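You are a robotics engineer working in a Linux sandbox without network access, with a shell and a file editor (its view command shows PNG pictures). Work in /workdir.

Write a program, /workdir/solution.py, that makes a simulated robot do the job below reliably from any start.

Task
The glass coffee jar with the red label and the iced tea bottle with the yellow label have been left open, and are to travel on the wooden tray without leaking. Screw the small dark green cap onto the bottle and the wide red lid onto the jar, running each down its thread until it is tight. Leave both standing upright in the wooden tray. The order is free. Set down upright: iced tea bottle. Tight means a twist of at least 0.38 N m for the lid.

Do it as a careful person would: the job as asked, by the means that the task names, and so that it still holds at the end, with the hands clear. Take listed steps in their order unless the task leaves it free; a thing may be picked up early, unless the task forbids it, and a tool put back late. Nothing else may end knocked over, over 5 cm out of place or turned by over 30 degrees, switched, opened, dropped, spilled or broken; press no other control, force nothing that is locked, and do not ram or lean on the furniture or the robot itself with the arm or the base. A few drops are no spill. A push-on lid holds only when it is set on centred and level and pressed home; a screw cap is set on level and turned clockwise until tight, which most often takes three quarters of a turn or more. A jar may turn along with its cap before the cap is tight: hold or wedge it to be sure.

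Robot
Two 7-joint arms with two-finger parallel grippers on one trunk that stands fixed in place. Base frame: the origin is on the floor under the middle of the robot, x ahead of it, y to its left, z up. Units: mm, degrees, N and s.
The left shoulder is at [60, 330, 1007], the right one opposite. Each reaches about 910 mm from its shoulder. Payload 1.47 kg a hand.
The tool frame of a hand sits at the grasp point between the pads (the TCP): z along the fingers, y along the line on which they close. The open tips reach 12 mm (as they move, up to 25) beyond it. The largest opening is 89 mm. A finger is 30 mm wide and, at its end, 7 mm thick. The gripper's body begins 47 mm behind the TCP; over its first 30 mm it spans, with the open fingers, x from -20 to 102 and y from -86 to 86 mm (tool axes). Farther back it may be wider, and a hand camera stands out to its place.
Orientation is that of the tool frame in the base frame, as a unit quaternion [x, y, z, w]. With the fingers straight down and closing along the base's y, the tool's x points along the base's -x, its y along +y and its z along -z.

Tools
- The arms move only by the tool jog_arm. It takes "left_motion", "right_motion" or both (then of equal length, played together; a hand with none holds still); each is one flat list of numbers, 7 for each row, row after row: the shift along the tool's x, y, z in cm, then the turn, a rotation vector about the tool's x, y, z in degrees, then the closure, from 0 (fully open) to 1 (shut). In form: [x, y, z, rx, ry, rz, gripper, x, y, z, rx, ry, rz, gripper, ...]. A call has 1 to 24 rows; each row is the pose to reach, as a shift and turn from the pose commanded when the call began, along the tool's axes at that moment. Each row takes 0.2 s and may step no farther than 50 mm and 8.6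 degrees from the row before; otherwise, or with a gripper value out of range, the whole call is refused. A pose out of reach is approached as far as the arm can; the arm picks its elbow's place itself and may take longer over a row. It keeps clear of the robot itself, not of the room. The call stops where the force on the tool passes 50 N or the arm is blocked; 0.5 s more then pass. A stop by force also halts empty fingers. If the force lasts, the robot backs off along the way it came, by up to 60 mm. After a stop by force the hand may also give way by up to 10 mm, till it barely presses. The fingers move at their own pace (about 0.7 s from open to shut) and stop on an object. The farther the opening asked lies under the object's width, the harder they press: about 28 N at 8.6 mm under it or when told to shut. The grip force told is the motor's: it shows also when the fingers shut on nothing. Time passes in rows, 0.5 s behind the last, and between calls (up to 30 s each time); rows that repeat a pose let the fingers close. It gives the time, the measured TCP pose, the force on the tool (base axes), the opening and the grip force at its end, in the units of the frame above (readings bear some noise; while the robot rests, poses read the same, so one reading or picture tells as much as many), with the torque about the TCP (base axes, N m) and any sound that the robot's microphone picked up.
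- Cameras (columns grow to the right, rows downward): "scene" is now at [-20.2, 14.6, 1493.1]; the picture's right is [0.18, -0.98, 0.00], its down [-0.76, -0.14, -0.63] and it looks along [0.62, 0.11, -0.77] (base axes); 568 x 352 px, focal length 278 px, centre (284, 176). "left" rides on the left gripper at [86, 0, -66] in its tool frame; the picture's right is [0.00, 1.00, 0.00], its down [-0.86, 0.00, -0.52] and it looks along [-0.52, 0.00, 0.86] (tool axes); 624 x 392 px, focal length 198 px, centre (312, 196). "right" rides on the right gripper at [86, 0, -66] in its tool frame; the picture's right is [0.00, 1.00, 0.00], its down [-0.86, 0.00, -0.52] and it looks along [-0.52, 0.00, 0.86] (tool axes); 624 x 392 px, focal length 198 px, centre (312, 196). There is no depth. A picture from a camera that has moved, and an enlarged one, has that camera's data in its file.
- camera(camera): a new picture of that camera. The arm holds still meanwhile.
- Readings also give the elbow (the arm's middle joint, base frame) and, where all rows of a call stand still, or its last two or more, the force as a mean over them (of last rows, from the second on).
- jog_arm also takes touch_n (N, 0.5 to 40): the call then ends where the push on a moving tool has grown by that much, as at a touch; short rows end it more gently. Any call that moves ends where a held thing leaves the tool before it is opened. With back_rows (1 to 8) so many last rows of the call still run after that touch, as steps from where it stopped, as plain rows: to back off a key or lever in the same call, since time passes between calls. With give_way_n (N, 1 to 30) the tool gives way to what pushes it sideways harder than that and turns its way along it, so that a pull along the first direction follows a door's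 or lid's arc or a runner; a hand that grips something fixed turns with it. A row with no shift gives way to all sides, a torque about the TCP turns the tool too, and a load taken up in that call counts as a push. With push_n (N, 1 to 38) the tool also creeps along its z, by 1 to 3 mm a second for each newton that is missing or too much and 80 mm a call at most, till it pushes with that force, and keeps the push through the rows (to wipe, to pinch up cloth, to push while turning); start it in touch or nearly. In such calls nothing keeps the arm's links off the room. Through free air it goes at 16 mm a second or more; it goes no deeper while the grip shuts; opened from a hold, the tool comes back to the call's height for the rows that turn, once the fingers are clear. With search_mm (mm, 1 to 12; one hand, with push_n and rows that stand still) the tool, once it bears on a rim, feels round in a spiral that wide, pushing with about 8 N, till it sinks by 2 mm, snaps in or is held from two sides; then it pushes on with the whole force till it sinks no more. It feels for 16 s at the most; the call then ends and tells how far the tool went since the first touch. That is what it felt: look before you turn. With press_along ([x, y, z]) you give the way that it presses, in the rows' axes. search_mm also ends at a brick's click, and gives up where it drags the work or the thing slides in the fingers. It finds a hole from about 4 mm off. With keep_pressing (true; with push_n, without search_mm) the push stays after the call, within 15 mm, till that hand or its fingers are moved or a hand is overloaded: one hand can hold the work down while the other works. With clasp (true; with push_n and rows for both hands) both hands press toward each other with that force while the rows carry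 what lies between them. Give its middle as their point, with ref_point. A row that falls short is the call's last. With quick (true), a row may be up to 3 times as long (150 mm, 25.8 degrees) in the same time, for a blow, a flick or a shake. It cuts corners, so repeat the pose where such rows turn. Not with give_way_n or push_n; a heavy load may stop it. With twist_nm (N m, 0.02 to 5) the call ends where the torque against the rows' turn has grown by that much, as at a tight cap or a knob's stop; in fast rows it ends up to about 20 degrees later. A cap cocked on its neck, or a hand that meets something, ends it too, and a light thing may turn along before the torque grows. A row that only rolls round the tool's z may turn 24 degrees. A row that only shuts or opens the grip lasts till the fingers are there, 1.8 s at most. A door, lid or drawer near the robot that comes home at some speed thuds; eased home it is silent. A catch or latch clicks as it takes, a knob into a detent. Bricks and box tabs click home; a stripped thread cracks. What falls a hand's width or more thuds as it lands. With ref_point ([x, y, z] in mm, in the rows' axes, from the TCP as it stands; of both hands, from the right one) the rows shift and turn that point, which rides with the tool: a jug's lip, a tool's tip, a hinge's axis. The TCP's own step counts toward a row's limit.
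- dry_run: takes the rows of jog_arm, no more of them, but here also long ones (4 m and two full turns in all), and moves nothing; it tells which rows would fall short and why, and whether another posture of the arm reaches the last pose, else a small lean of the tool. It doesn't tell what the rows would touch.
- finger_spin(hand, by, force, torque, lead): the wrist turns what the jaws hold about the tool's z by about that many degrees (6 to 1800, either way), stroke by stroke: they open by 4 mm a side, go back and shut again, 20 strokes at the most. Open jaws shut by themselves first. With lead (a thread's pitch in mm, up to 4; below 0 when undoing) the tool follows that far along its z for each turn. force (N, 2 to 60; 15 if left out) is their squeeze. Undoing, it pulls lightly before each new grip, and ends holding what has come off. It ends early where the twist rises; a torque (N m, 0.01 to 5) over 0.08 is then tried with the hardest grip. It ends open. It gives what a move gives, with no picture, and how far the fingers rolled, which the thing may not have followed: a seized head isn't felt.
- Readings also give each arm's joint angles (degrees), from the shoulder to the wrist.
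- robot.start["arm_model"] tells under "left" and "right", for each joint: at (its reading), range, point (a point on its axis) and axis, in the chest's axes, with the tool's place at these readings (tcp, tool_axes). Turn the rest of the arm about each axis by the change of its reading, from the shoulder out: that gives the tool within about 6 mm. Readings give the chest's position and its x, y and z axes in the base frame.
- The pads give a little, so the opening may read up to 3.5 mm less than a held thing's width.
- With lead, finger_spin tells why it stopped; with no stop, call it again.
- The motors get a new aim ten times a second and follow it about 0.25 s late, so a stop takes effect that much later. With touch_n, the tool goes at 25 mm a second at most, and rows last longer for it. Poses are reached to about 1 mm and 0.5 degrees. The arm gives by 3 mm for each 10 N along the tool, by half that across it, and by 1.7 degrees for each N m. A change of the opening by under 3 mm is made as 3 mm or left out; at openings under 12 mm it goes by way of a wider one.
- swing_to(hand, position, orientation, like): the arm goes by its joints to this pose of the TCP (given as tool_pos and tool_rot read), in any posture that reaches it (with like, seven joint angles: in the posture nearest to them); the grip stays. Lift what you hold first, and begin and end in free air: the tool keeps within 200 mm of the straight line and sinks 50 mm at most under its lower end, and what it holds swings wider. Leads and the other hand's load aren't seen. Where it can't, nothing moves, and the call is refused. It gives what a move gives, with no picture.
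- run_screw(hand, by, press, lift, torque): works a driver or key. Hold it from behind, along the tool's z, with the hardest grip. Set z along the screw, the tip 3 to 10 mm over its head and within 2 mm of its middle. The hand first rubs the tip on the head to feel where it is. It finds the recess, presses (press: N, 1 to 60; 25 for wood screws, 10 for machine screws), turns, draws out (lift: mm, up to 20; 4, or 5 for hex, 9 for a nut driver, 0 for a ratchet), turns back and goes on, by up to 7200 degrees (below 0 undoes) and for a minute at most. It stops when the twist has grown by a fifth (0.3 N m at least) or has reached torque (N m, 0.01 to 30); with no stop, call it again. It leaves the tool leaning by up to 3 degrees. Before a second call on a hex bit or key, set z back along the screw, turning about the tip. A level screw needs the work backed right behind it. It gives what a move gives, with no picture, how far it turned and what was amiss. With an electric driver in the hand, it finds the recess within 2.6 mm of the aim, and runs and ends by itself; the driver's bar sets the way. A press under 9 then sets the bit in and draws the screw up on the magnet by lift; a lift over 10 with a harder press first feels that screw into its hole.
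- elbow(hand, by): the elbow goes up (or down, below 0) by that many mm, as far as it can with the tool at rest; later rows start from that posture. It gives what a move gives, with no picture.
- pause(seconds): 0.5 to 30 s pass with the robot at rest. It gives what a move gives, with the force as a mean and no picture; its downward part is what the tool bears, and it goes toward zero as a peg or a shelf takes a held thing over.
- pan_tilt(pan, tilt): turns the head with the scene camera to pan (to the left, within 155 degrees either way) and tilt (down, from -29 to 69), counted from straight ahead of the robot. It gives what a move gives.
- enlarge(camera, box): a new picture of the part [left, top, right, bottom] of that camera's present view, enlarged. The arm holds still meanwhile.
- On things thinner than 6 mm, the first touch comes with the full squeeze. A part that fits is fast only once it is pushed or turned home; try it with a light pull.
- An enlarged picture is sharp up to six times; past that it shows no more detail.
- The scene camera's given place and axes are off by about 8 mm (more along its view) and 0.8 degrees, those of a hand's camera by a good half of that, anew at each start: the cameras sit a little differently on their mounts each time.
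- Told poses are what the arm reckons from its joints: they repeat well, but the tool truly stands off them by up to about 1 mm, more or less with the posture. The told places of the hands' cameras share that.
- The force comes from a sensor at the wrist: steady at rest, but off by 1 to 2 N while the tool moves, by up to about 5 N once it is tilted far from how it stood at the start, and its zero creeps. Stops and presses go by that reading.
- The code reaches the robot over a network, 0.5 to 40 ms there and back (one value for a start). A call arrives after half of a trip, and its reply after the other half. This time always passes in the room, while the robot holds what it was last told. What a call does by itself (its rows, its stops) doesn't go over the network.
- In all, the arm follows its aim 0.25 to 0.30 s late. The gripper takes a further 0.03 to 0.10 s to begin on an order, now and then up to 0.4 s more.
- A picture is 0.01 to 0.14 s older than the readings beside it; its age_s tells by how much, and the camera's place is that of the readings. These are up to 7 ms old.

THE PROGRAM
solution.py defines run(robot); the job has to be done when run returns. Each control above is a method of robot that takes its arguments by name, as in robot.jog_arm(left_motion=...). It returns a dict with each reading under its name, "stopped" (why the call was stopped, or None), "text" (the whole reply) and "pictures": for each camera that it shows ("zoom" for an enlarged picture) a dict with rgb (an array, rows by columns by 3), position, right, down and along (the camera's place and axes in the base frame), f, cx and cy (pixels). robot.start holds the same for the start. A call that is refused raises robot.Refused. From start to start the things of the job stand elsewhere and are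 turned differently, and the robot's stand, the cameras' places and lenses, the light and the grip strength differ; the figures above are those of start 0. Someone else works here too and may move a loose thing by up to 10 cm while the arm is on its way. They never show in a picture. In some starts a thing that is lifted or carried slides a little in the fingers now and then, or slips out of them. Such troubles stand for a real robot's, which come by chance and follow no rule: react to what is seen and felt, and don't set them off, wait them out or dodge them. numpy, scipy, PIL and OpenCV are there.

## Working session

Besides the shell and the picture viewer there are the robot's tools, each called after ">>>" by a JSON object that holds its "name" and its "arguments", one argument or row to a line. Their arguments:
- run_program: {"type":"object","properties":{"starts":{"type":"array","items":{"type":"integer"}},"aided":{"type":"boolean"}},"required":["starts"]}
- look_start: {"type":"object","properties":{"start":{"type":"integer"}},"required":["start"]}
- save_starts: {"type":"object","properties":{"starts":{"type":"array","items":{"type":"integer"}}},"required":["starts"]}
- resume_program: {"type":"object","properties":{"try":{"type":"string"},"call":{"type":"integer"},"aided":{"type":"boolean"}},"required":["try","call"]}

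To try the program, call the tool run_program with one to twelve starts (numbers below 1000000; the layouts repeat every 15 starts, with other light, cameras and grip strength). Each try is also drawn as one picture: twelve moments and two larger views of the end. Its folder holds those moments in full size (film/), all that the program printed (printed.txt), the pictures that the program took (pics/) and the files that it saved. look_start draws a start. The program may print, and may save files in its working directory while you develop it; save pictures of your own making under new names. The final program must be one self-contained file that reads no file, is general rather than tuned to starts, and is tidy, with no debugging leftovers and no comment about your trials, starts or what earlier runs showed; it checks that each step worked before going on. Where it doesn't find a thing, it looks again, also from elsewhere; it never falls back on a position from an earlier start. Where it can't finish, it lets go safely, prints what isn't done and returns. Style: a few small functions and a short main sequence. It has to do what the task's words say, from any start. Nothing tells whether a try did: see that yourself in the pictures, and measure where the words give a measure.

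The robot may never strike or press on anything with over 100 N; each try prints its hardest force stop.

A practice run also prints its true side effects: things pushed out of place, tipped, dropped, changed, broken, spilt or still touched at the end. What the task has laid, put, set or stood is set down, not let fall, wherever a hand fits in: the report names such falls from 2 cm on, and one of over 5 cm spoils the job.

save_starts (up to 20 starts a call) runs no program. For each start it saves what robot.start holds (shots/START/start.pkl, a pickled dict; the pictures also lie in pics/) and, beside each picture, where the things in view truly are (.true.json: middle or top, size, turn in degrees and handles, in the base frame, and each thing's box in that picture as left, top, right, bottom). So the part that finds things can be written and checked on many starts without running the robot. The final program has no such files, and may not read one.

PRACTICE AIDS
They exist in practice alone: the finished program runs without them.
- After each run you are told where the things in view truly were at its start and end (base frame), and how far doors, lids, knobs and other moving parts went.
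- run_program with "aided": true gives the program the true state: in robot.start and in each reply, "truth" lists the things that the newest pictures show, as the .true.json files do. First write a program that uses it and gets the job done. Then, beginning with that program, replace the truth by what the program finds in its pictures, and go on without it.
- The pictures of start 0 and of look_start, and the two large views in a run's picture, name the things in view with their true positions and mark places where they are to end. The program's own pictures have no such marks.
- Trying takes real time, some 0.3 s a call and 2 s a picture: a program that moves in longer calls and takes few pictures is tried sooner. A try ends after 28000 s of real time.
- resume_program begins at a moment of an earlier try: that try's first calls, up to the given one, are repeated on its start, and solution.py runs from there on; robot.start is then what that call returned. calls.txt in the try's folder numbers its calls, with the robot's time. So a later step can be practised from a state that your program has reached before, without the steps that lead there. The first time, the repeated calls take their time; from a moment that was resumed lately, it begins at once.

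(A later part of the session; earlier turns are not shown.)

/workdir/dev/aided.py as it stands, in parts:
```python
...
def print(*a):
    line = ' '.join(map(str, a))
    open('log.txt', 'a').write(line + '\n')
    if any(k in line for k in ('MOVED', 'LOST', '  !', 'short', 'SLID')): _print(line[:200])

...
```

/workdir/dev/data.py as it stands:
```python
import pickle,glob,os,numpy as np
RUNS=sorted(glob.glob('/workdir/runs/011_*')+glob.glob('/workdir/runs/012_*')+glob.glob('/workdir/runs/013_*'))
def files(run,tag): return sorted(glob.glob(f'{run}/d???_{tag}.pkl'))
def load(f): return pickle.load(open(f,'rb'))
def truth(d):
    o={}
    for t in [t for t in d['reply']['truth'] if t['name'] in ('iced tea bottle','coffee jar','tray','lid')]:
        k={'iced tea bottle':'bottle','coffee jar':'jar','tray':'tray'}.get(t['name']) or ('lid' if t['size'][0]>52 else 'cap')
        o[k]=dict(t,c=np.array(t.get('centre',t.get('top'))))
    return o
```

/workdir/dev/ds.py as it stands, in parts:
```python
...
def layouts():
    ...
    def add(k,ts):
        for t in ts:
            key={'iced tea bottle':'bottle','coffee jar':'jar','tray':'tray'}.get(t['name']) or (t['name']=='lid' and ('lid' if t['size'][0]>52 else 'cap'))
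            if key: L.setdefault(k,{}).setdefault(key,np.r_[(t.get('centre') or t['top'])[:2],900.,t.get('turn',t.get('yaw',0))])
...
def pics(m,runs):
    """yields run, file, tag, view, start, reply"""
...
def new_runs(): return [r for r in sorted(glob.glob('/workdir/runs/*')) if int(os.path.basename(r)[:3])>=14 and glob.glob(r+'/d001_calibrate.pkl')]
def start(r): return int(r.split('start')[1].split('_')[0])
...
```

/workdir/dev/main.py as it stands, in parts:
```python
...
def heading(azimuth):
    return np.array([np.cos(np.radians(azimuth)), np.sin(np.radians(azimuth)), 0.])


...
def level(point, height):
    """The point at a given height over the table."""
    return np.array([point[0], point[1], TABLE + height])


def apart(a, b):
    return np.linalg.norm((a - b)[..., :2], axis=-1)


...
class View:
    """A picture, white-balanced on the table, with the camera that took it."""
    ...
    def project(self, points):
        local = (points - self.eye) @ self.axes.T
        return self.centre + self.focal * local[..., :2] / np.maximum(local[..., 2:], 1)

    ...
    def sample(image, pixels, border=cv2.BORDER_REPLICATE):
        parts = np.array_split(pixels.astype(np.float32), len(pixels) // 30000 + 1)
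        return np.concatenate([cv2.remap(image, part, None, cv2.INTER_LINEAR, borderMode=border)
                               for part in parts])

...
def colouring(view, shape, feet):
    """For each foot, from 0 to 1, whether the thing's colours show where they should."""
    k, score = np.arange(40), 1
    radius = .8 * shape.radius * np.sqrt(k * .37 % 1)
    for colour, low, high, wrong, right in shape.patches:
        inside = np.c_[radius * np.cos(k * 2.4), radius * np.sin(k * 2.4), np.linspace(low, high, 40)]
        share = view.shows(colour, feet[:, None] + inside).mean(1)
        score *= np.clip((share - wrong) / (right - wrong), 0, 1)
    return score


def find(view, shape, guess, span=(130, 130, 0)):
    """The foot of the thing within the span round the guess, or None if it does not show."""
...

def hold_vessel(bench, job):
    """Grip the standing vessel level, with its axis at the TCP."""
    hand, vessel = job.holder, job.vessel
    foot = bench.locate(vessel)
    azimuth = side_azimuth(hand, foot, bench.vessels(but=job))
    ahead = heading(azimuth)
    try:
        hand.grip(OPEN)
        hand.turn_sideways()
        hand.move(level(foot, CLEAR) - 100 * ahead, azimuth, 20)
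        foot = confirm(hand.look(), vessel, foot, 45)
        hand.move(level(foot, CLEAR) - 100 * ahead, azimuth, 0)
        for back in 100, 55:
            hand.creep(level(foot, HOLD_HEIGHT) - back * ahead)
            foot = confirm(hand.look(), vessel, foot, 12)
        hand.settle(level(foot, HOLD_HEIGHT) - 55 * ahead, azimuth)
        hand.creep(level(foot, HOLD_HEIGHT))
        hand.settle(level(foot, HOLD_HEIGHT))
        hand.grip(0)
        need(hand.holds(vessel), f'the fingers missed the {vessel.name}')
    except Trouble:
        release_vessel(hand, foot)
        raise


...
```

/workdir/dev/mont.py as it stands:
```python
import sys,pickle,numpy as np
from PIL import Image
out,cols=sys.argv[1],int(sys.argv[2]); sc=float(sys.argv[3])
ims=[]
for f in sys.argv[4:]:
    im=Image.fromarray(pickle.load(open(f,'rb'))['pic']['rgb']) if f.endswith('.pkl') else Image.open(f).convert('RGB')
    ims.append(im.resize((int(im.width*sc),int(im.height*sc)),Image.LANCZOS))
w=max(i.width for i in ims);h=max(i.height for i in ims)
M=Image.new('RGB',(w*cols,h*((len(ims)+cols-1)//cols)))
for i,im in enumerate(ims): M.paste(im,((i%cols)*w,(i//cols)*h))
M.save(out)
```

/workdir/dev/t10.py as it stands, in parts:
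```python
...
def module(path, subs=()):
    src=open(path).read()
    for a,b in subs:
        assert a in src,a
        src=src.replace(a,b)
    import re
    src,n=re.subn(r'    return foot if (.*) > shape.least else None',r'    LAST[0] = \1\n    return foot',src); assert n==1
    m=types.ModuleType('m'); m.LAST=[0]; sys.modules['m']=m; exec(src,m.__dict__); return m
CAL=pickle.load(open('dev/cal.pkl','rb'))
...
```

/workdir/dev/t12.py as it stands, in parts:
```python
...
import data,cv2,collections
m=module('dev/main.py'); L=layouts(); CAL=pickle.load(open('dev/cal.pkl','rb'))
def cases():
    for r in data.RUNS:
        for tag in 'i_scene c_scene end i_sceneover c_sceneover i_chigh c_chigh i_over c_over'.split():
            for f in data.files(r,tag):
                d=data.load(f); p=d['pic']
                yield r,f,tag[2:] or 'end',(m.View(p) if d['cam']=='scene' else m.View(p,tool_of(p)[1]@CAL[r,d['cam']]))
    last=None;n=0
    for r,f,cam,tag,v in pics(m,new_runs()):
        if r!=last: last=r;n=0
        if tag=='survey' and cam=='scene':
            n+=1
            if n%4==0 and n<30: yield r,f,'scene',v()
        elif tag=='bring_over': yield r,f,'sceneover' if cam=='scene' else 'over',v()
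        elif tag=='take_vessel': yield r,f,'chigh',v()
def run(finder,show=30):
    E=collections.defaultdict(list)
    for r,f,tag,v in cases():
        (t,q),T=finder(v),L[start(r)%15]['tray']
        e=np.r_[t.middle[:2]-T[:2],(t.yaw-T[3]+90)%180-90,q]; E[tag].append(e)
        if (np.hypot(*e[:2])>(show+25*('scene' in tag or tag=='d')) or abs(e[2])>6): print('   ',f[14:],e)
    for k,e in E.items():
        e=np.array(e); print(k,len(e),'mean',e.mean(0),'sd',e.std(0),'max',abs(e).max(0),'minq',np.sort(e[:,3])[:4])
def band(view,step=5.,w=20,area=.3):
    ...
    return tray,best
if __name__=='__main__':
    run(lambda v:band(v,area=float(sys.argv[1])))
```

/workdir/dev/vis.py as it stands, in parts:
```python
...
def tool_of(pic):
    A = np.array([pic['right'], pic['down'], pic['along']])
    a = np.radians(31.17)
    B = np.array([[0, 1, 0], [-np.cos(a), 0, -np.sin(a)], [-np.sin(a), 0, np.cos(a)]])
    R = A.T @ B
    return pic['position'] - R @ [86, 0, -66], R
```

View /tmp/m.png

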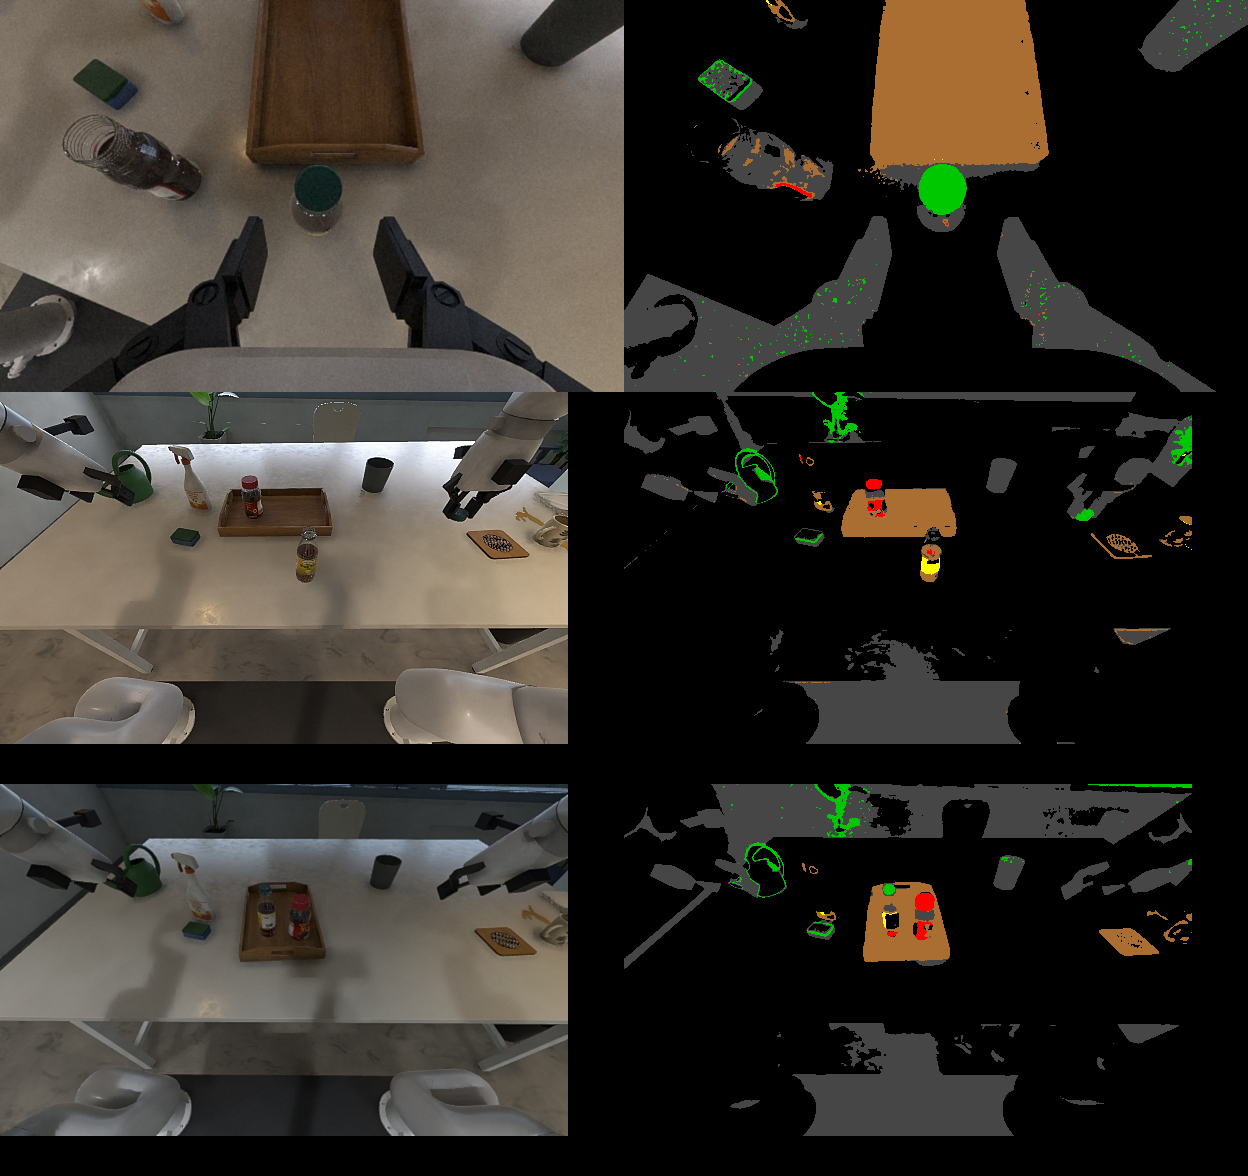

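```bash
cd /workdir && cat > dev/t14.py <<'EOF'
from t12 import *
import t12
m.View.shows=lambda s,c,p: s.sample(s.masks[c].astype(np.float32),s.project(p))
w,a=float(sys.argv[1]),float(sys.argv[2])
run(lambda v:band(v,w=w,area=a),35)
EOF
(python dev/t14.py 35 .2 > /tmp/a.txt & python dev/t14.py 25 .3 > /tmp/b.txt; wait); cat /tmp/a.txt; echo; cat /tmp/b.txt
cat > dev/t15.py <<'EOF'
from ds import *
import data,collections
m=module('dev/main.py',[("k, score = np.arange(40), 1","k, score = np.arange(40), np.ones(len(feet))")]); L=layouts(); CAL=pickle.load(open('dev/cal.pkl','rb'))
rng=np.random.default_rng(0)
def cases():
    for r in data.RUNS:
        for tag in 'i_vhigh i_vpre i_vnear c_vhigh c_vpre c_vnear'.split():
            for f in data.files(r,tag):
                d=data.load(f); p=d['pic']; yield r,f,tag[2:]+'_old',dict(i='bottle',c='jar')[tag[0]],m.View(p,tool_of(p)[1]@CAL[r,d['cam']])
    seen=collections.Counter()
    for r,f,cam,tag,v in pics(m,new_runs()):
        if tag=='hold_vessel' and cam!='scene':
            V=v(); k=dict(left='bottle',right='jar')[cam]; d=m.apart(V.eye,L[start(r)%15][k][:3])
            tag='vhigh' if V.eye[2]>1200 else 'vpre' if d>145 else 'vnear'
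            seen[r,k,tag]+=1
            if seen[r,k,tag]<3 and d<220: yield r,f,tag,k,V
if __name__=='__main__':
  E=collections.defaultdict(list)
  for r,f,tag,k,v in cases():
    T=L[start(r)%15][k][:3]; S=getattr(m,k.upper())._replace(patches=[]); sp=40 if 'high' in tag else 15
    g=m.find(v,S,T+rng.uniform(-.6,.6,3)*[sp,sp,0],(sp,sp,0)); q=m.LAST[0]; qf=0
    for a in range(0,360,60):
        m.find(v,S,T+m.heading(a)*(sp*1.42+15),(sp,sp,0)); qf=max(qf,m.LAST[0])
    E[k,tag].append([m.apart(g,T),q,qf])
  for k,e in sorted(E.items()):
    e=np.array(e); print(k,len(e),'err',np.sort(e[:,0])[-3:],'true',np.sort(e[:,1])[:3],'false',np.sort(e[:,2])[-3:])
EOF
python dev/t15.py
```

```text
scene 74 mean [ 5.26 -2.11  0.64  0.74] sd [20.85  9.65  1.6   0.06] max [47.   23.    3.    0.88] minq [0.6  0.63 0.64 0.65]
d 17 mean [2.94 0.24 0.65 0.7 ] sd [13.26 10.77  1.68  0.06] max [22.   19.    3.    0.77] minq [0.51 0.6  0.64 0.7 ]
sceneover 39 mean [ 4.56 -1.77  0.38  0.73] sd [16.05 11.23  1.73  0.07] max [42.   19.    3.    0.84] minq [0.5  0.56 0.6  0.61]
chigh 58 mean [-2.02  1.43  0.09  0.77] sd [3.54 4.94 1.16 0.07] max [ 9.   15.    3.    0.91] minq [0.55 0.63 0.63 0.65]
over 47 mean [ 1.83  2.57 -0.02  0.62] sd [5.62 5.51 0.81 0.06] max [19.   20.    3.    0.73] minq [0.53 0.54 0.55 0.55]

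scene 74 mean [ 5.26 -2.51  0.72  0.74] sd [20.91 10.27  1.54  0.06] max [47.   20.    3.    0.88] minq [0.59 0.65 0.65 0.66]
d 17 mean [ 2.94 -0.06  0.47  0.69] sd [13.26 11.16  1.88  0.06] max [22.   19.    3.    0.75] minq [0.52 0.6  0.62 0.67]
sceneover 39 mean [ 4.31 -2.03  0.46  0.74] sd [16.17 11.64  1.65  0.07] max [42.   20.    3.    0.84] minq [0.52 0.58 0.6  0.6 ]
chigh 58 mean [-2.19  1.6   0.03  0.79] sd [3.55 5.61 1.05 0.06] max [ 9.   15.    3.    0.91] minq [0.63 0.66 0.7  0.7 ]
over 47 mean [2.04 3.21 0.11 0.62] sd [ 5.88 10.47  0.88  0.06] max [19.   25.    3.    0.74] minq [0.52 0.53 0.54 0.54]
('bottle', 'vhigh') 10 err [ 4.63  4.87 20.34] true [0.45 0.46 0.5 ] false [0.39 0.4  0.45]
('bottle', 'vhigh_old') 20 err [3.3  3.85 4.21] true [0.45 0.46 0.48] false [0.41 0.41 0.42]
('bottle', 'vnear') 8 err [0.99 1.04 3.84] true [0.59 0.62 0.64] false [0.41 0.41 0.48]
('bottle', 'vnear_old') 20 err [1.69 2.38 2.64] true [0.5  0.54 0.56] false [0.43 0.43 0.44]
('bottle', 'vpre') 8 err [1.66 1.69 4.17] true [0.59 0.69 0.71] false [0.5  0.53 0.53]
('bottle', 'vpre_old') 20 err [2.34 2.8  3.4 ] true [0.58 0.64 0.64] false [0.5  0.54 0.54]
('jar', 'vhigh') 7 err [4.29 4.45 4.75] true [0.21 0.25 0.26] false [0.16 0.18 0.19]
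('jar', 'vhigh_old') 17 err [3.11 3.17 3.67] true [0.25 0.26 0.26] false [0.17 0.18 0.2 ]
('jar', 'vnear') 6 err [1.04 1.28 1.57] true [0.33 0.37 0.38] false [0.22 0.24 0.27]
('jar', 'vnear_old') 17 err [1.31 1.76 1.87] true [0.29 0.31 0.34] false [0.24 0.25 0.25]
('jar', 'vpre') 6 err [0.78 1.56 2.7 ] true [0.39 0.41 0.43] false [0.23 0.27 0.28]
('jar', 'vpre_old') 17 err [2.78 3.57 4.44] true [0.35 0.37 0.39] false [0.28 0.3  0.35]
```

```bash
cd /workdir && cat > dev/t16.py <<'EOF'
from ds import *
import data,collections,time
m=module('dev/main.py',[("k, score = np.arange(40), 1","k, score = np.arange(40), np.ones(len(feet))")]); L=layouts()
def cases():
    for r in data.RUNS:
        for tag in 'i_scene c_scene'.split():
            for f in data.files(r,tag): yield r,f,tag,m.View(data.load(f)['pic'])
    for r in new_runs():
        P=list(pics(m,[r])); done=set()
        for i,(r,f,cam,tag,v) in enumerate(P):
            if tag=='hold_vessel' and cam!='scene' and cam not in done:
                done.add(cam); yield r,P[i-1][1],'i_scene' if cam=='left' else 'c_scene',P[i-1][4]()
if __name__=='__main__':
  k=sys.argv[1]; orig=m.colouring; S=getattr(m,k.upper())._replace(patches=[]); o='jar' if k=='bottle' else 'bottle'
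  E=collections.defaultdict(list); t0=time.time()
  for r,f,tag,v in cases():
    if tag=='c_scene' and k=='bottle': continue
    T=L[start(r)%15][k][:3]; m.colouring=orig
    g=m.find(v,S,T,(30,30,0)); q=m.LAST[0]; c=orig(v,getattr(m,k.upper()),g[None])[0]
    O=L[start(r)%15][o][:3] if tag=='i_scene' else m.find(v,m.CAP,m.level((550,0),200),(280,440,0))
    m.colouring=lambda v,s,f:1.*(m.apart(f,O)<130)*(m.apart(f,T)>70); m.find(v,S,m.level(O,0),(130,130,0)); qo=m.LAST[0]
    m.colouring=lambda v,s,f:1.*(m.apart(f,O)>130)*(m.apart(f,T)>70); g2=m.find(v,S,m.level((550,0),0),(280,440,0)); qe=m.LAST[0]
    E[tag].append([q,c,qo,qe,q-qo,q-qe])
    if q-qe<.06: print(f[14:],round(q,2),round(qe,2),g2,T,O)
  for t,e in E.items():
    e=np.sort(np.array(e),0); print(k,t,len(e),'true',e[:3,0],'col',e[:3,1],'other',e[-3:,2],'else',e[-3:,3],'margins',e[:3,4],e[:3,5])
  print(time.time()-t0)
EOF
(python dev/t16.py bottle > /tmp/a.txt & python dev/t16.py jar > /tmp/b.txt; wait); cat /tmp/a.txt; echo; cat /tmp/b.txt
```

```text
bottle i_scene 28 true [0.58 0.61 0.62] col [1. 1. 1.] other [0.6  0.61 0.61] else [0.52 0.53 0.56] margins [0.07 0.08 0.1 ] [0.2  0.21 0.23]
61.05336380004883

jar i_scene 28 true [0.29 0.32 0.32] col [1. 1. 1.] other [0.23 0.24 0.29] else [0.25 0.25 0.27] margins [0.08 0.1  0.12] [0.11 0.12 0.12]
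jar c_scene 24 true [0.31 0.32 0.32] col [0.98 1.   1.  ] other [0.33 0.34 0.37] else [0.26 0.27 0.29] margins [0.01 0.03 0.03] [0.06 0.11 0.13]
68.36627388000488
```

```bash
cd /workdir && cat > dev/t17.py <<'EOF'
from t15 import *
import time
soft=float(sys.argv[1]); orig=m.colouring
E=collections.defaultdict(list);t0=time.time();n=0
for r,f,tag,k,v in cases():
    T=L[start(r)%15][k][:3]; S=getattr(m,k.upper()); n+=1
    col=lambda v,s,f:1-soft+soft*orig(v,s,f)
    m.colouring=col; g=m.find(v,S,T+rng.uniform(-10,10,3)*[1,1,0],(110,110,0)); q=m.LAST[0]
    m.colouring=lambda v,s,f:col(v,s,f)*(m.apart(f,T)>30); m.find(v,S,T,(110,110,0)); qf=m.LAST[0]
    E[k,tag].append([m.apart(g,T),q,q-qf])
for k,e in sorted(E.items()):
    e=np.array(e); print(k,len(e),'err',np.sort(e[:,0])[-3:],'true',np.sort(e[:,1])[:3],'margin',np.sort(e[:,2])[:3])
print((time.time()-t0)/n/2)
EOF
(python dev/t17.py 0 > /tmp/a.txt & python dev/t17.py .2 > /tmp/b.txt; wait); cat /tmp/a.txt; echo; cat /tmp/b.txt
```

```text
('bottle', 'vhigh') 10 err [2.79 4.6  4.92] true [0.46 0.5  0.52] margin [0.16 0.17 0.21]
('bottle', 'vhigh_old') 20 err [3.19 3.8  4.38] true [0.45 0.46 0.48] margin [0.08 0.12 0.15]
('bottle', 'vnear') 8 err [0.98 3.93 7.46] true [0.5  0.58 0.62] margin [0.04 0.14 0.18]
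('bottle', 'vnear_old') 20 err [1.71 2.25 2.61] true [0.5  0.54 0.57] margin [0.12 0.16 0.17]
('bottle', 'vpre') 8 err [1.59 1.7  4.42] true [0.59 0.7  0.71] margin [0.13 0.21 0.25]
('bottle', 'vpre_old') 20 err [2.39 2.61 3.45] true [0.57 0.64 0.64] margin [0.18 0.19 0.21]
('jar', 'vhigh') 7 err [4.17 4.62 4.63] true [0.21 0.25 0.26] margin [0.07 0.09 0.09]
('jar', 'vhigh_old') 17 err [2.84 3.12 3.19] true [0.25 0.26 0.26] margin [0.09 0.1  0.12]
('jar', 'vnear') 6 err [0.98 1.16 1.25] true [0.32 0.37 0.38] margin [0.1  0.16 0.17]
('jar', 'vnear_old') 17 err [1.37 1.81 1.98] true [0.29 0.31 0.34] margin [0.09 0.16 0.16]
('jar', 'vpre') 6 err [2.1  2.53 3.27] true [0.38 0.41 0.42] margin [0.16 0.24 0.26]
('jar', 'vpre_old') 17 err [2.37 2.8  3.5 ] true [0.35 0.37 0.39] margin [0.15 0.21 0.22]
0.4062777375563597

('bottle', 'vhigh') 10 err [2.79 4.6  4.92] true [0.43 0.43 0.46] margin [0.2  0.25 0.27]
('bottle', 'vhigh_old') 20 err [3.19 3.8  4.38] true [0.44 0.45 0.46] margin [0.15 0.15 0.2 ]
('bottle', 'vnear') 8 err [0.98 3.93 7.46] true [0.5  0.58 0.62] margin [0.04 0.16 0.18]
('bottle', 'vnear_old') 20 err [1.71 2.25 2.61] true [0.5  0.54 0.56] margin [0.16 0.18 0.19]
('bottle', 'vpre') 8 err [1.59 1.7  4.42] true [0.59 0.7  0.71] margin [0.13 0.25 0.27]
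('bottle', 'vpre_old') 20 err [2.39 2.61 3.45] true [0.57 0.64 0.64] margin [0.19 0.21 0.21]
('jar', 'vhigh') 7 err [4.17 4.62 4.63] true [0.21 0.23 0.25] margin [0.07 0.1  0.12]
('jar', 'vhigh_old') 17 err [2.84 3.12 3.19] true [0.25 0.26 0.26] margin [0.09 0.13 0.14]
('jar', 'vnear') 6 err [0.98 1.16 1.25] true [0.32 0.36 0.38] margin [0.14 0.2  0.2 ]
('jar', 'vnear_old') 17 err [1.37 1.81 1.98] true [0.29 0.31 0.34] margin [0.13 0.18 0.19]
('jar', 'vpre') 6 err [2.1  2.53 3.27] true [0.38 0.41 0.42] margin [0.21 0.24 0.3 ]
('jar', 'vpre_old') 17 err [2.37 2.8  3.5 ] true [0.35 0.37 0.39] margin [0.26 0.26 0.26]
0.41147981393031585
```

```bash
cd /workdir && grep -n ' jog l \|>> p\|>> leave' runs/015_start101/log.txt | sed -n '/#15[0-9]/,$p' | awk '/>>/{print;next}{print $1,$2,$5,$(NF-2),$(NF-1),$NF}' | tr '\n' ';' | cut -c1-2500; R=runs/015_start101; python dev/mont.py /tmp/m.png 3 .7 $R/d031*.pkl $R/d04[09]*.pkl $R/d05[8]*.pkl $R/d078*.pkl $R/d080*.pkl
```

```text
192:#150 t=216.0 1 gap 88.8 0.1;193:#151 t=217.8 6 gap 88.8 0.0;196:#153 t=218.6 1 gap 88.8 0.1;197:#154 t=227.1 20 gap 88.8 0.0;200:#156 t=228.1 1 gap 88.8 0.1;201:#157 t=228.8 1 gap 88.8 0.1;202:#158 t=229.6 1 gap 88.8 0.1;203:#159 t=231.7 4 gap 88.8 0.0;204:#160 t=232.4 1 gap 88.8 0.0;205:#161 t=234.1 1 gap 65.5 27.5;206:#162 t=236.1 7 gap 65.5 28.4;207:#163 t=237.3 3 gap 65.5 27.5;253:#191 t=280.2 5 gap 65.5 27.9;254:>> put_back;255:#192 t=282.0 6 gap 65.5 27.8;256:#193 t=287.0 22 gap 65.5 27.5;257:#194 t=291.9 22 gap 65.5 27.4;258:#195 t=296.7 21 gap 65.5 27.7;259:#196 t=301.4 21 gap 65.5 28.0;260:#197 t=302.4 3 gap 65.5 27.8;261:#198 t=303.3 1 gap 88.8 0.0;262:#199 t=305.3 7 gap 88.8 0.0;263:#200 t=307.0 6 gap 88.8 0.2;264:>> pick_cap;270:#203 t=308.0 1 gap 88.8 0.0;271:#204 t=309.8 6 gap 88.8 0.1;274:#206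 t=310.6 1 gap 88.8 0.1;275:#207 t=319.1 21 gap 88.8 0.0;278:#209 t=320.1 1 gap 88.8 0.2;279:#210 t=320.8 1 gap 88.8 0.0;280:#211 t=322.9 4 gap 88.8 0.1;281:#212 t=323.7 1 gap 88.8 0.0;282:#213 t=324.4 1 gap 88.8 0.0;283:#214 t=325.2 1 gap 88.8 0.1;284:#215 t=325.9 1 gap 88.8 0.0;285:#216 t=327.7 1 gap 65.5 27.8;286:#217 t=329.6 7 gap 65.2 26.6;287:#218 t=330.8 3 gap 65.2 27.1;333:#246 t=373.4 5 gap 65.2 26.9;334:>> put_back;335:#247 t=375.1 6 gap 65.2 26.0;336:#248 t=380.1 22 gap 65.2 26.6;337:#249 t=385.0 22 gap 65.2 26.6;338:#250 t=389.8 21 gap 65.2 26.6;339:#251 t=394.4 21 gap 65.2 26.6;340:#252 t=395.5 3 gap 65.2 26.5;341:#253 t=396.4 1 gap 88.8 0.0;342:#254 t=398.4 7 gap 88.8 0.0;343:#255 t=400.1 6 gap 88.8 0.1;344:>> pick_cap;350:#258 t=401.1 1 gap 88.8 0.2;351:#259 t=402.9 6 gap 88.8 0.1;354:#261 t=403.7 1 gap 88.8 0.1;355:#262 t=412.3 20 gap 88.8 0.0;358:#264 t=413.2 1 gap 88.8 0.0;359:#265 t=413.9 1 gap 88.8 0.1;360:#266 t=416.0 4 gap 88.8 0.0;361:#267 t=416.7 1 gap 88.8 0.0;362:#268 t=418.4 1 gap 65.2 28.3;363:#269 t=420.4 7 gap 65.2 27.8;364:#270 t=421.6 3 gap 65.2 27.4;410:#298 t=465.0 5 gap 65.2 27.8;411:>> put_back;412:#299 t=466.8 6 gap 65.2 28.0;413:#300 t=469.5 22 gap 0.0 22.4;414:#301 t=473.9 19 gap 0.0 22.6;415:#302 t=478.2 19 gap 0.0 22.4;416:#303 t=482.6 19 gap 0.0 23.0;417:#304 t=486.4 19 gap 0.0 21.9;418:#305 t=487.4 5 gap 0.0 22.5;419:#306 t=489.2 1 gap 87.6 0.2;420:#307 t=491.1 6 gap 88.8 0.0;421:#308 t=492.8 6 gap 88.8 0.0;427:>> pick_cap;433:#313 t=494.2 1 gap 88.8 0.0;434:#314 t=496.0 6 gap 88.8 0.0;437:#316 t=496.8 1 gap 88.8 0.1;438:#317 t=505.4 20 gap 88.8 0.0;441:#319 t=506.4 1 gap 88.8 0.0;442:#320 t=507.1 1 gap 88.
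```

```bash
cd /workdir && sed -n '412,415p;423,424p' runs/015_start101/log.txt | cut -c1-250; grep -n 'gap 0.0\|gap 58' runs/015_start101/log.txt | cut -c1-120 | sed -n '7,20p'; python - <<'EOF'
import pickle
d=pickle.load(open('/workdir/runs/015_start102/d040_carry.pkl','rb')); print(list(d['reply'].keys()))
EOF
```

```text
#299 t=466.8 jog l 6  [ 435.8  427.8 1170.3] F [-0.3  0.8  0.5] T -0.01 gap 65.2 28.0 
#300 t=469.5 jog l 22 {'touch_n': 3} [ 436.   427.6 1139.5] F [0.3 0.5 0.2] T 0.0 gap 0.0 22.4 
#301 t=473.9 jog l 19 {'touch_n': 3} [ 436.2  427.3 1082.7] F [-0.3  0.3  0.3] T 0.0 gap 0.0 22.6 
#302 t=478.2 jog l 19 {'touch_n': 3} [ 436.   427.5 1026.8] F [0.  0.6 0.2] T -0.01 gap 0.0 22.4 
#309 picture d065 scene survey
   TRAY Tray(middle=array([740., -35., 909.]), yaw=96)
417:#304 t=486.4 jog l 19 {'touch_n': 3} [436.2 428.  927.5] F [-0.2  0.3  0.6] T 0.0 gap 0.0 21.9 
418:#305 t=487.4 jog l 5 {'touch_n': 3} [436.4 428.  927.6] F [-0.4  0.5  1. ] T -0.02 gap 0.0 22.5 
495:#355 t=559.6 jog l 5  [ 400.3  380.3 1248.8] F [0.  0.3 0.3] T -0.05 gap 58.3 2.8 
['stopped', 'text', 'taken']
```

View /tmp/m.png

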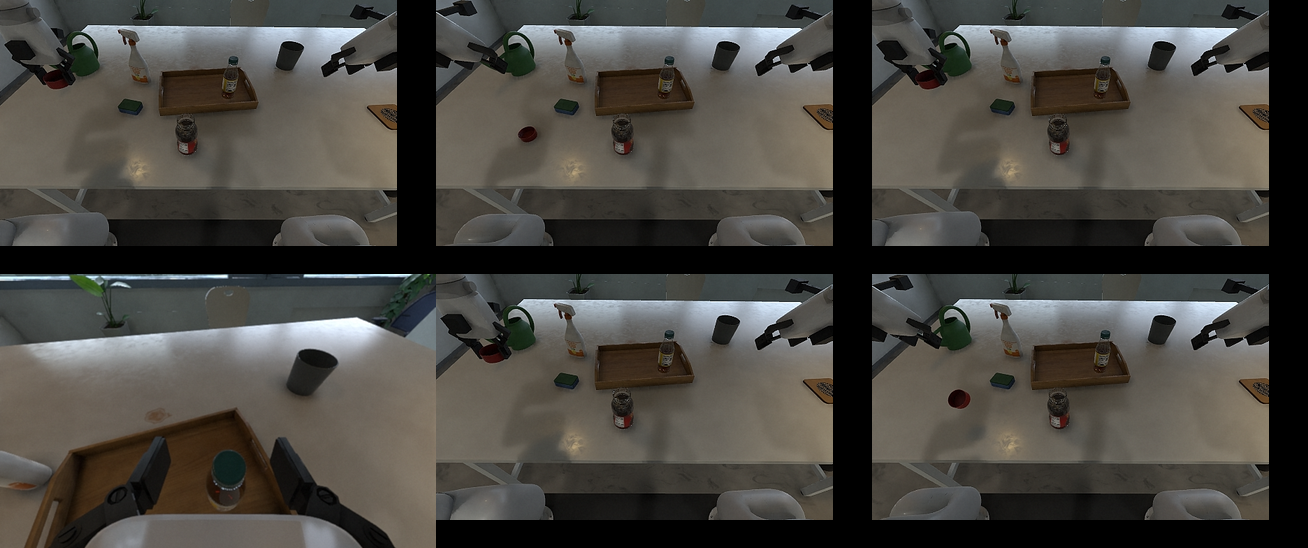

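```bash
cd /workdir && grep -n 'FIND red lid\|^>> pick\|^!! pick\|^>> put' runs/015_start101/log.txt | cut -c1-90; sed -n '172,190p' runs/015_start101/log.txt | cut -c1-150; head -3 runs/015_start101/printed.txt; R=runs/015_start101; python dev/mont.py /tmp/m.png 3 .7 $(ls $R/d*pick_cap.pkl | sed -n '4p;6p;8p;10p;12p;14p')
```

```text
12:>> pick_cap
165:>> pick_cap
167:   FIND red lid [462.4 181.4 900. ] (0.65, 1.0) shift [-87.6 181.4   0. ] 
174:   FIND red lid [456.  169.6 900. ] (0.52, 1.0) shift [ -6.5 -11.8   0. ] 
178:   FIND red lid [454.4 170.  900. ] (0.58, 0.99) shift [-1.5  0.4  0. ] 
186:>> pick_cap
188:   FIND red lid [448.2 443.7 900. ] (0.67, 1.0) shift [-101.8  443.7    0. ] 
195:   FIND red lid [437.2 428.5 900. ] (0.56, 1.0) shift [-11.  -15.2   0. ] 
199:   FIND red lid [435.4 427.6 900. ] (0.51, 1.0) shift [-1.8 -0.9  0. ] 
254:>> put_back
264:>> pick_cap
266:   FIND red lid [448.2 443.7 900. ] (0.67, 1.0) shift [-101.8  443.7    0. ] 
273:   FIND red lid [437.7 429.  900. ] (0.56, 1.0) shift [-10.4 -14.6   0. ] 
277:   FIND red lid [435.5 428.  900. ] (0.5, 1.0) shift [-2.2 -1.   0. ] 
334:>> put_back
344:>> pick_cap
346:   FIND red lid [448.1 443.6 900. ] (0.68, 1.0) shift [-101.9  443.6    0. ] 
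353:   FIND red lid [437.1 429.1 900. ] (0.56, 1.0) shift [-11.  -14.5   0. ] 
357:   FIND red lid [435.9 427.5 900. ] (0.5, 1.0) shift [-1.2 -1.6  0. ] 
411:>> put_back
427:>> pick_cap
429:   FIND red lid [450.3 435.8 900. ] (0.67, 1.0) shift [-99.7 435.8   0. ] 
436:   FIND red lid [440.2 421.2 900. ] (0.57, 1.0) shift [-10.1 -14.6   0. ] 
440:   FIND red lid [437.9 420.4 900. ] (0.5, 1.0) shift [-2.3 -0.8  0. ] 
496:>> pick_cap
498:   FIND red lid None None shift None 
500:!! pick_cap Trouble('the right arm was stopped in row 1 (left hand): the held thing le
501:>> pick_cap
503:   FIND red lid [388.3 395.9 900. ] (0.62, 1.0) shift [-161.7  395.9    0. ] 
510:   FIND red lid [380.8 383.5 900. ] (0.53, 1.0) shift [ -7.5 -12.4   0. ] 
514:   FIND red lid [379.2 382.7 900. ] (0.59, 1.0) shift [-1.6 -0.8  0. ] 
567:>> put_back
577:>> pick_cap
579:   FIND red lid [387.6 395.2 900. ] (0.62, 1.0) shift [-162.4  395.2    0. ] 
586:   FIND red lid [380.6 382.5 900. ] (0.53, 1.0) shift [ -6.9 -12.7   0. ] 
590:   FIND red lid [379.  382.1 900. ] (0.58, 1.0) shift [-1.6 -0.4  0. ] 
646:>> put_back
656:>> pick_cap
658:   FIND red lid [388.3 394.6 900. ] (0.61, 1.0) shift [-161.7  394.6    0. ] 
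665:   FIND red lid [381.1 382.  900. ] (0.53, 1.0) shift [ -7.2 -12.6   0. ] 
669:   FIND red lid [379.5 381.3 900. ] (0.57, 1.0) shift [-1.5 -0.7  0. ] 
724:>> put_back
#136 t=193.3 jog l 6  [ 462.5  181.9 1170.8] F [-0.3  0.3  0. ] T -0.01 gap 88.8 0.1 
#137 picture d024 left pick_cap
   FIND red lid [456.  169.6 900. ] (0.52, 1.0) shift [ -6.5 -11.8   0. ] 
#138 t=194.9 jog l 1  [ 456.5  168.6 1169. ] F [0.  0.7 0.1] T 0.0 gap 88.8 0.0 
#139 t=203.5 jog l 20 {'touch_n': 6} [455.8 170.3 970.1] F [-0.1  0.2  0.1] T 0.0 gap 88.8 0.1 
#140 picture d025 left pick_cap
   FIND red lid [454.4 170.  900. ] (0.58, 0.99) shift [-1.5  0.4  0. ] 
#141 t=204.5 jog l 1  [454.4 170.1 960.4] F [-0.2  0.6  0.2] T 0.0 gap 88.8 0.0 
#142 t=206.5 jog l 4 {'touch_n': 6} [454.3 170.1 922.1] F [ 0.   0.1 -0.3] T 0.0 gap 88.8 0.0 
#143 t=207.3 jog l 1  [454.4 170.1 922.3] F [-0.1  0.1 -0.2] T 0.0 gap 88.8 0.1 
#144 t=209.0 jog l 1  [454.6 169.9 922.6] F [ 0.1 -0.1  0. ] T -0.01 gap 65.5 27.7 
#145 t=211.0 jog l 7  [ 454.4  169.5 1169.8] F [ 0.3  0.4 -0.4] T 0.0 gap 65.5 27.4 
#146 t=212.9 jog l 6  [ 418.6  399.5 1200.5] F [0.6 0.5 0. ] T 0.0 gap 0.0 17.3 
#147 t=214.5 jog l 5  [ 400.6  379.7 1249.7] F [ 0.1 -0.2 -0.1] T -0.01 gap 0.0 22.8 
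>> pick_cap
#148 picture d026 scene survey
   FIND red lid [448.2 443.7 900. ] (0.67, 1.0) shift [-101.8  443.7    0. ] 
#149 picture d027 scene vessels
   FIND green cap [ 706.4 -150.3 1096. ] (0.56, 1.0) shift [ 156.4 -150.3    0. ] 
coffee jar: the left arm was stopped in row 6 (left hand): the held thing left the tool; the commanded pose is now the measured one; trying again
coffee jar: the coffee jar is not where it was; trying again
coffee jar: the coffee jar is not where it was; trying again
```

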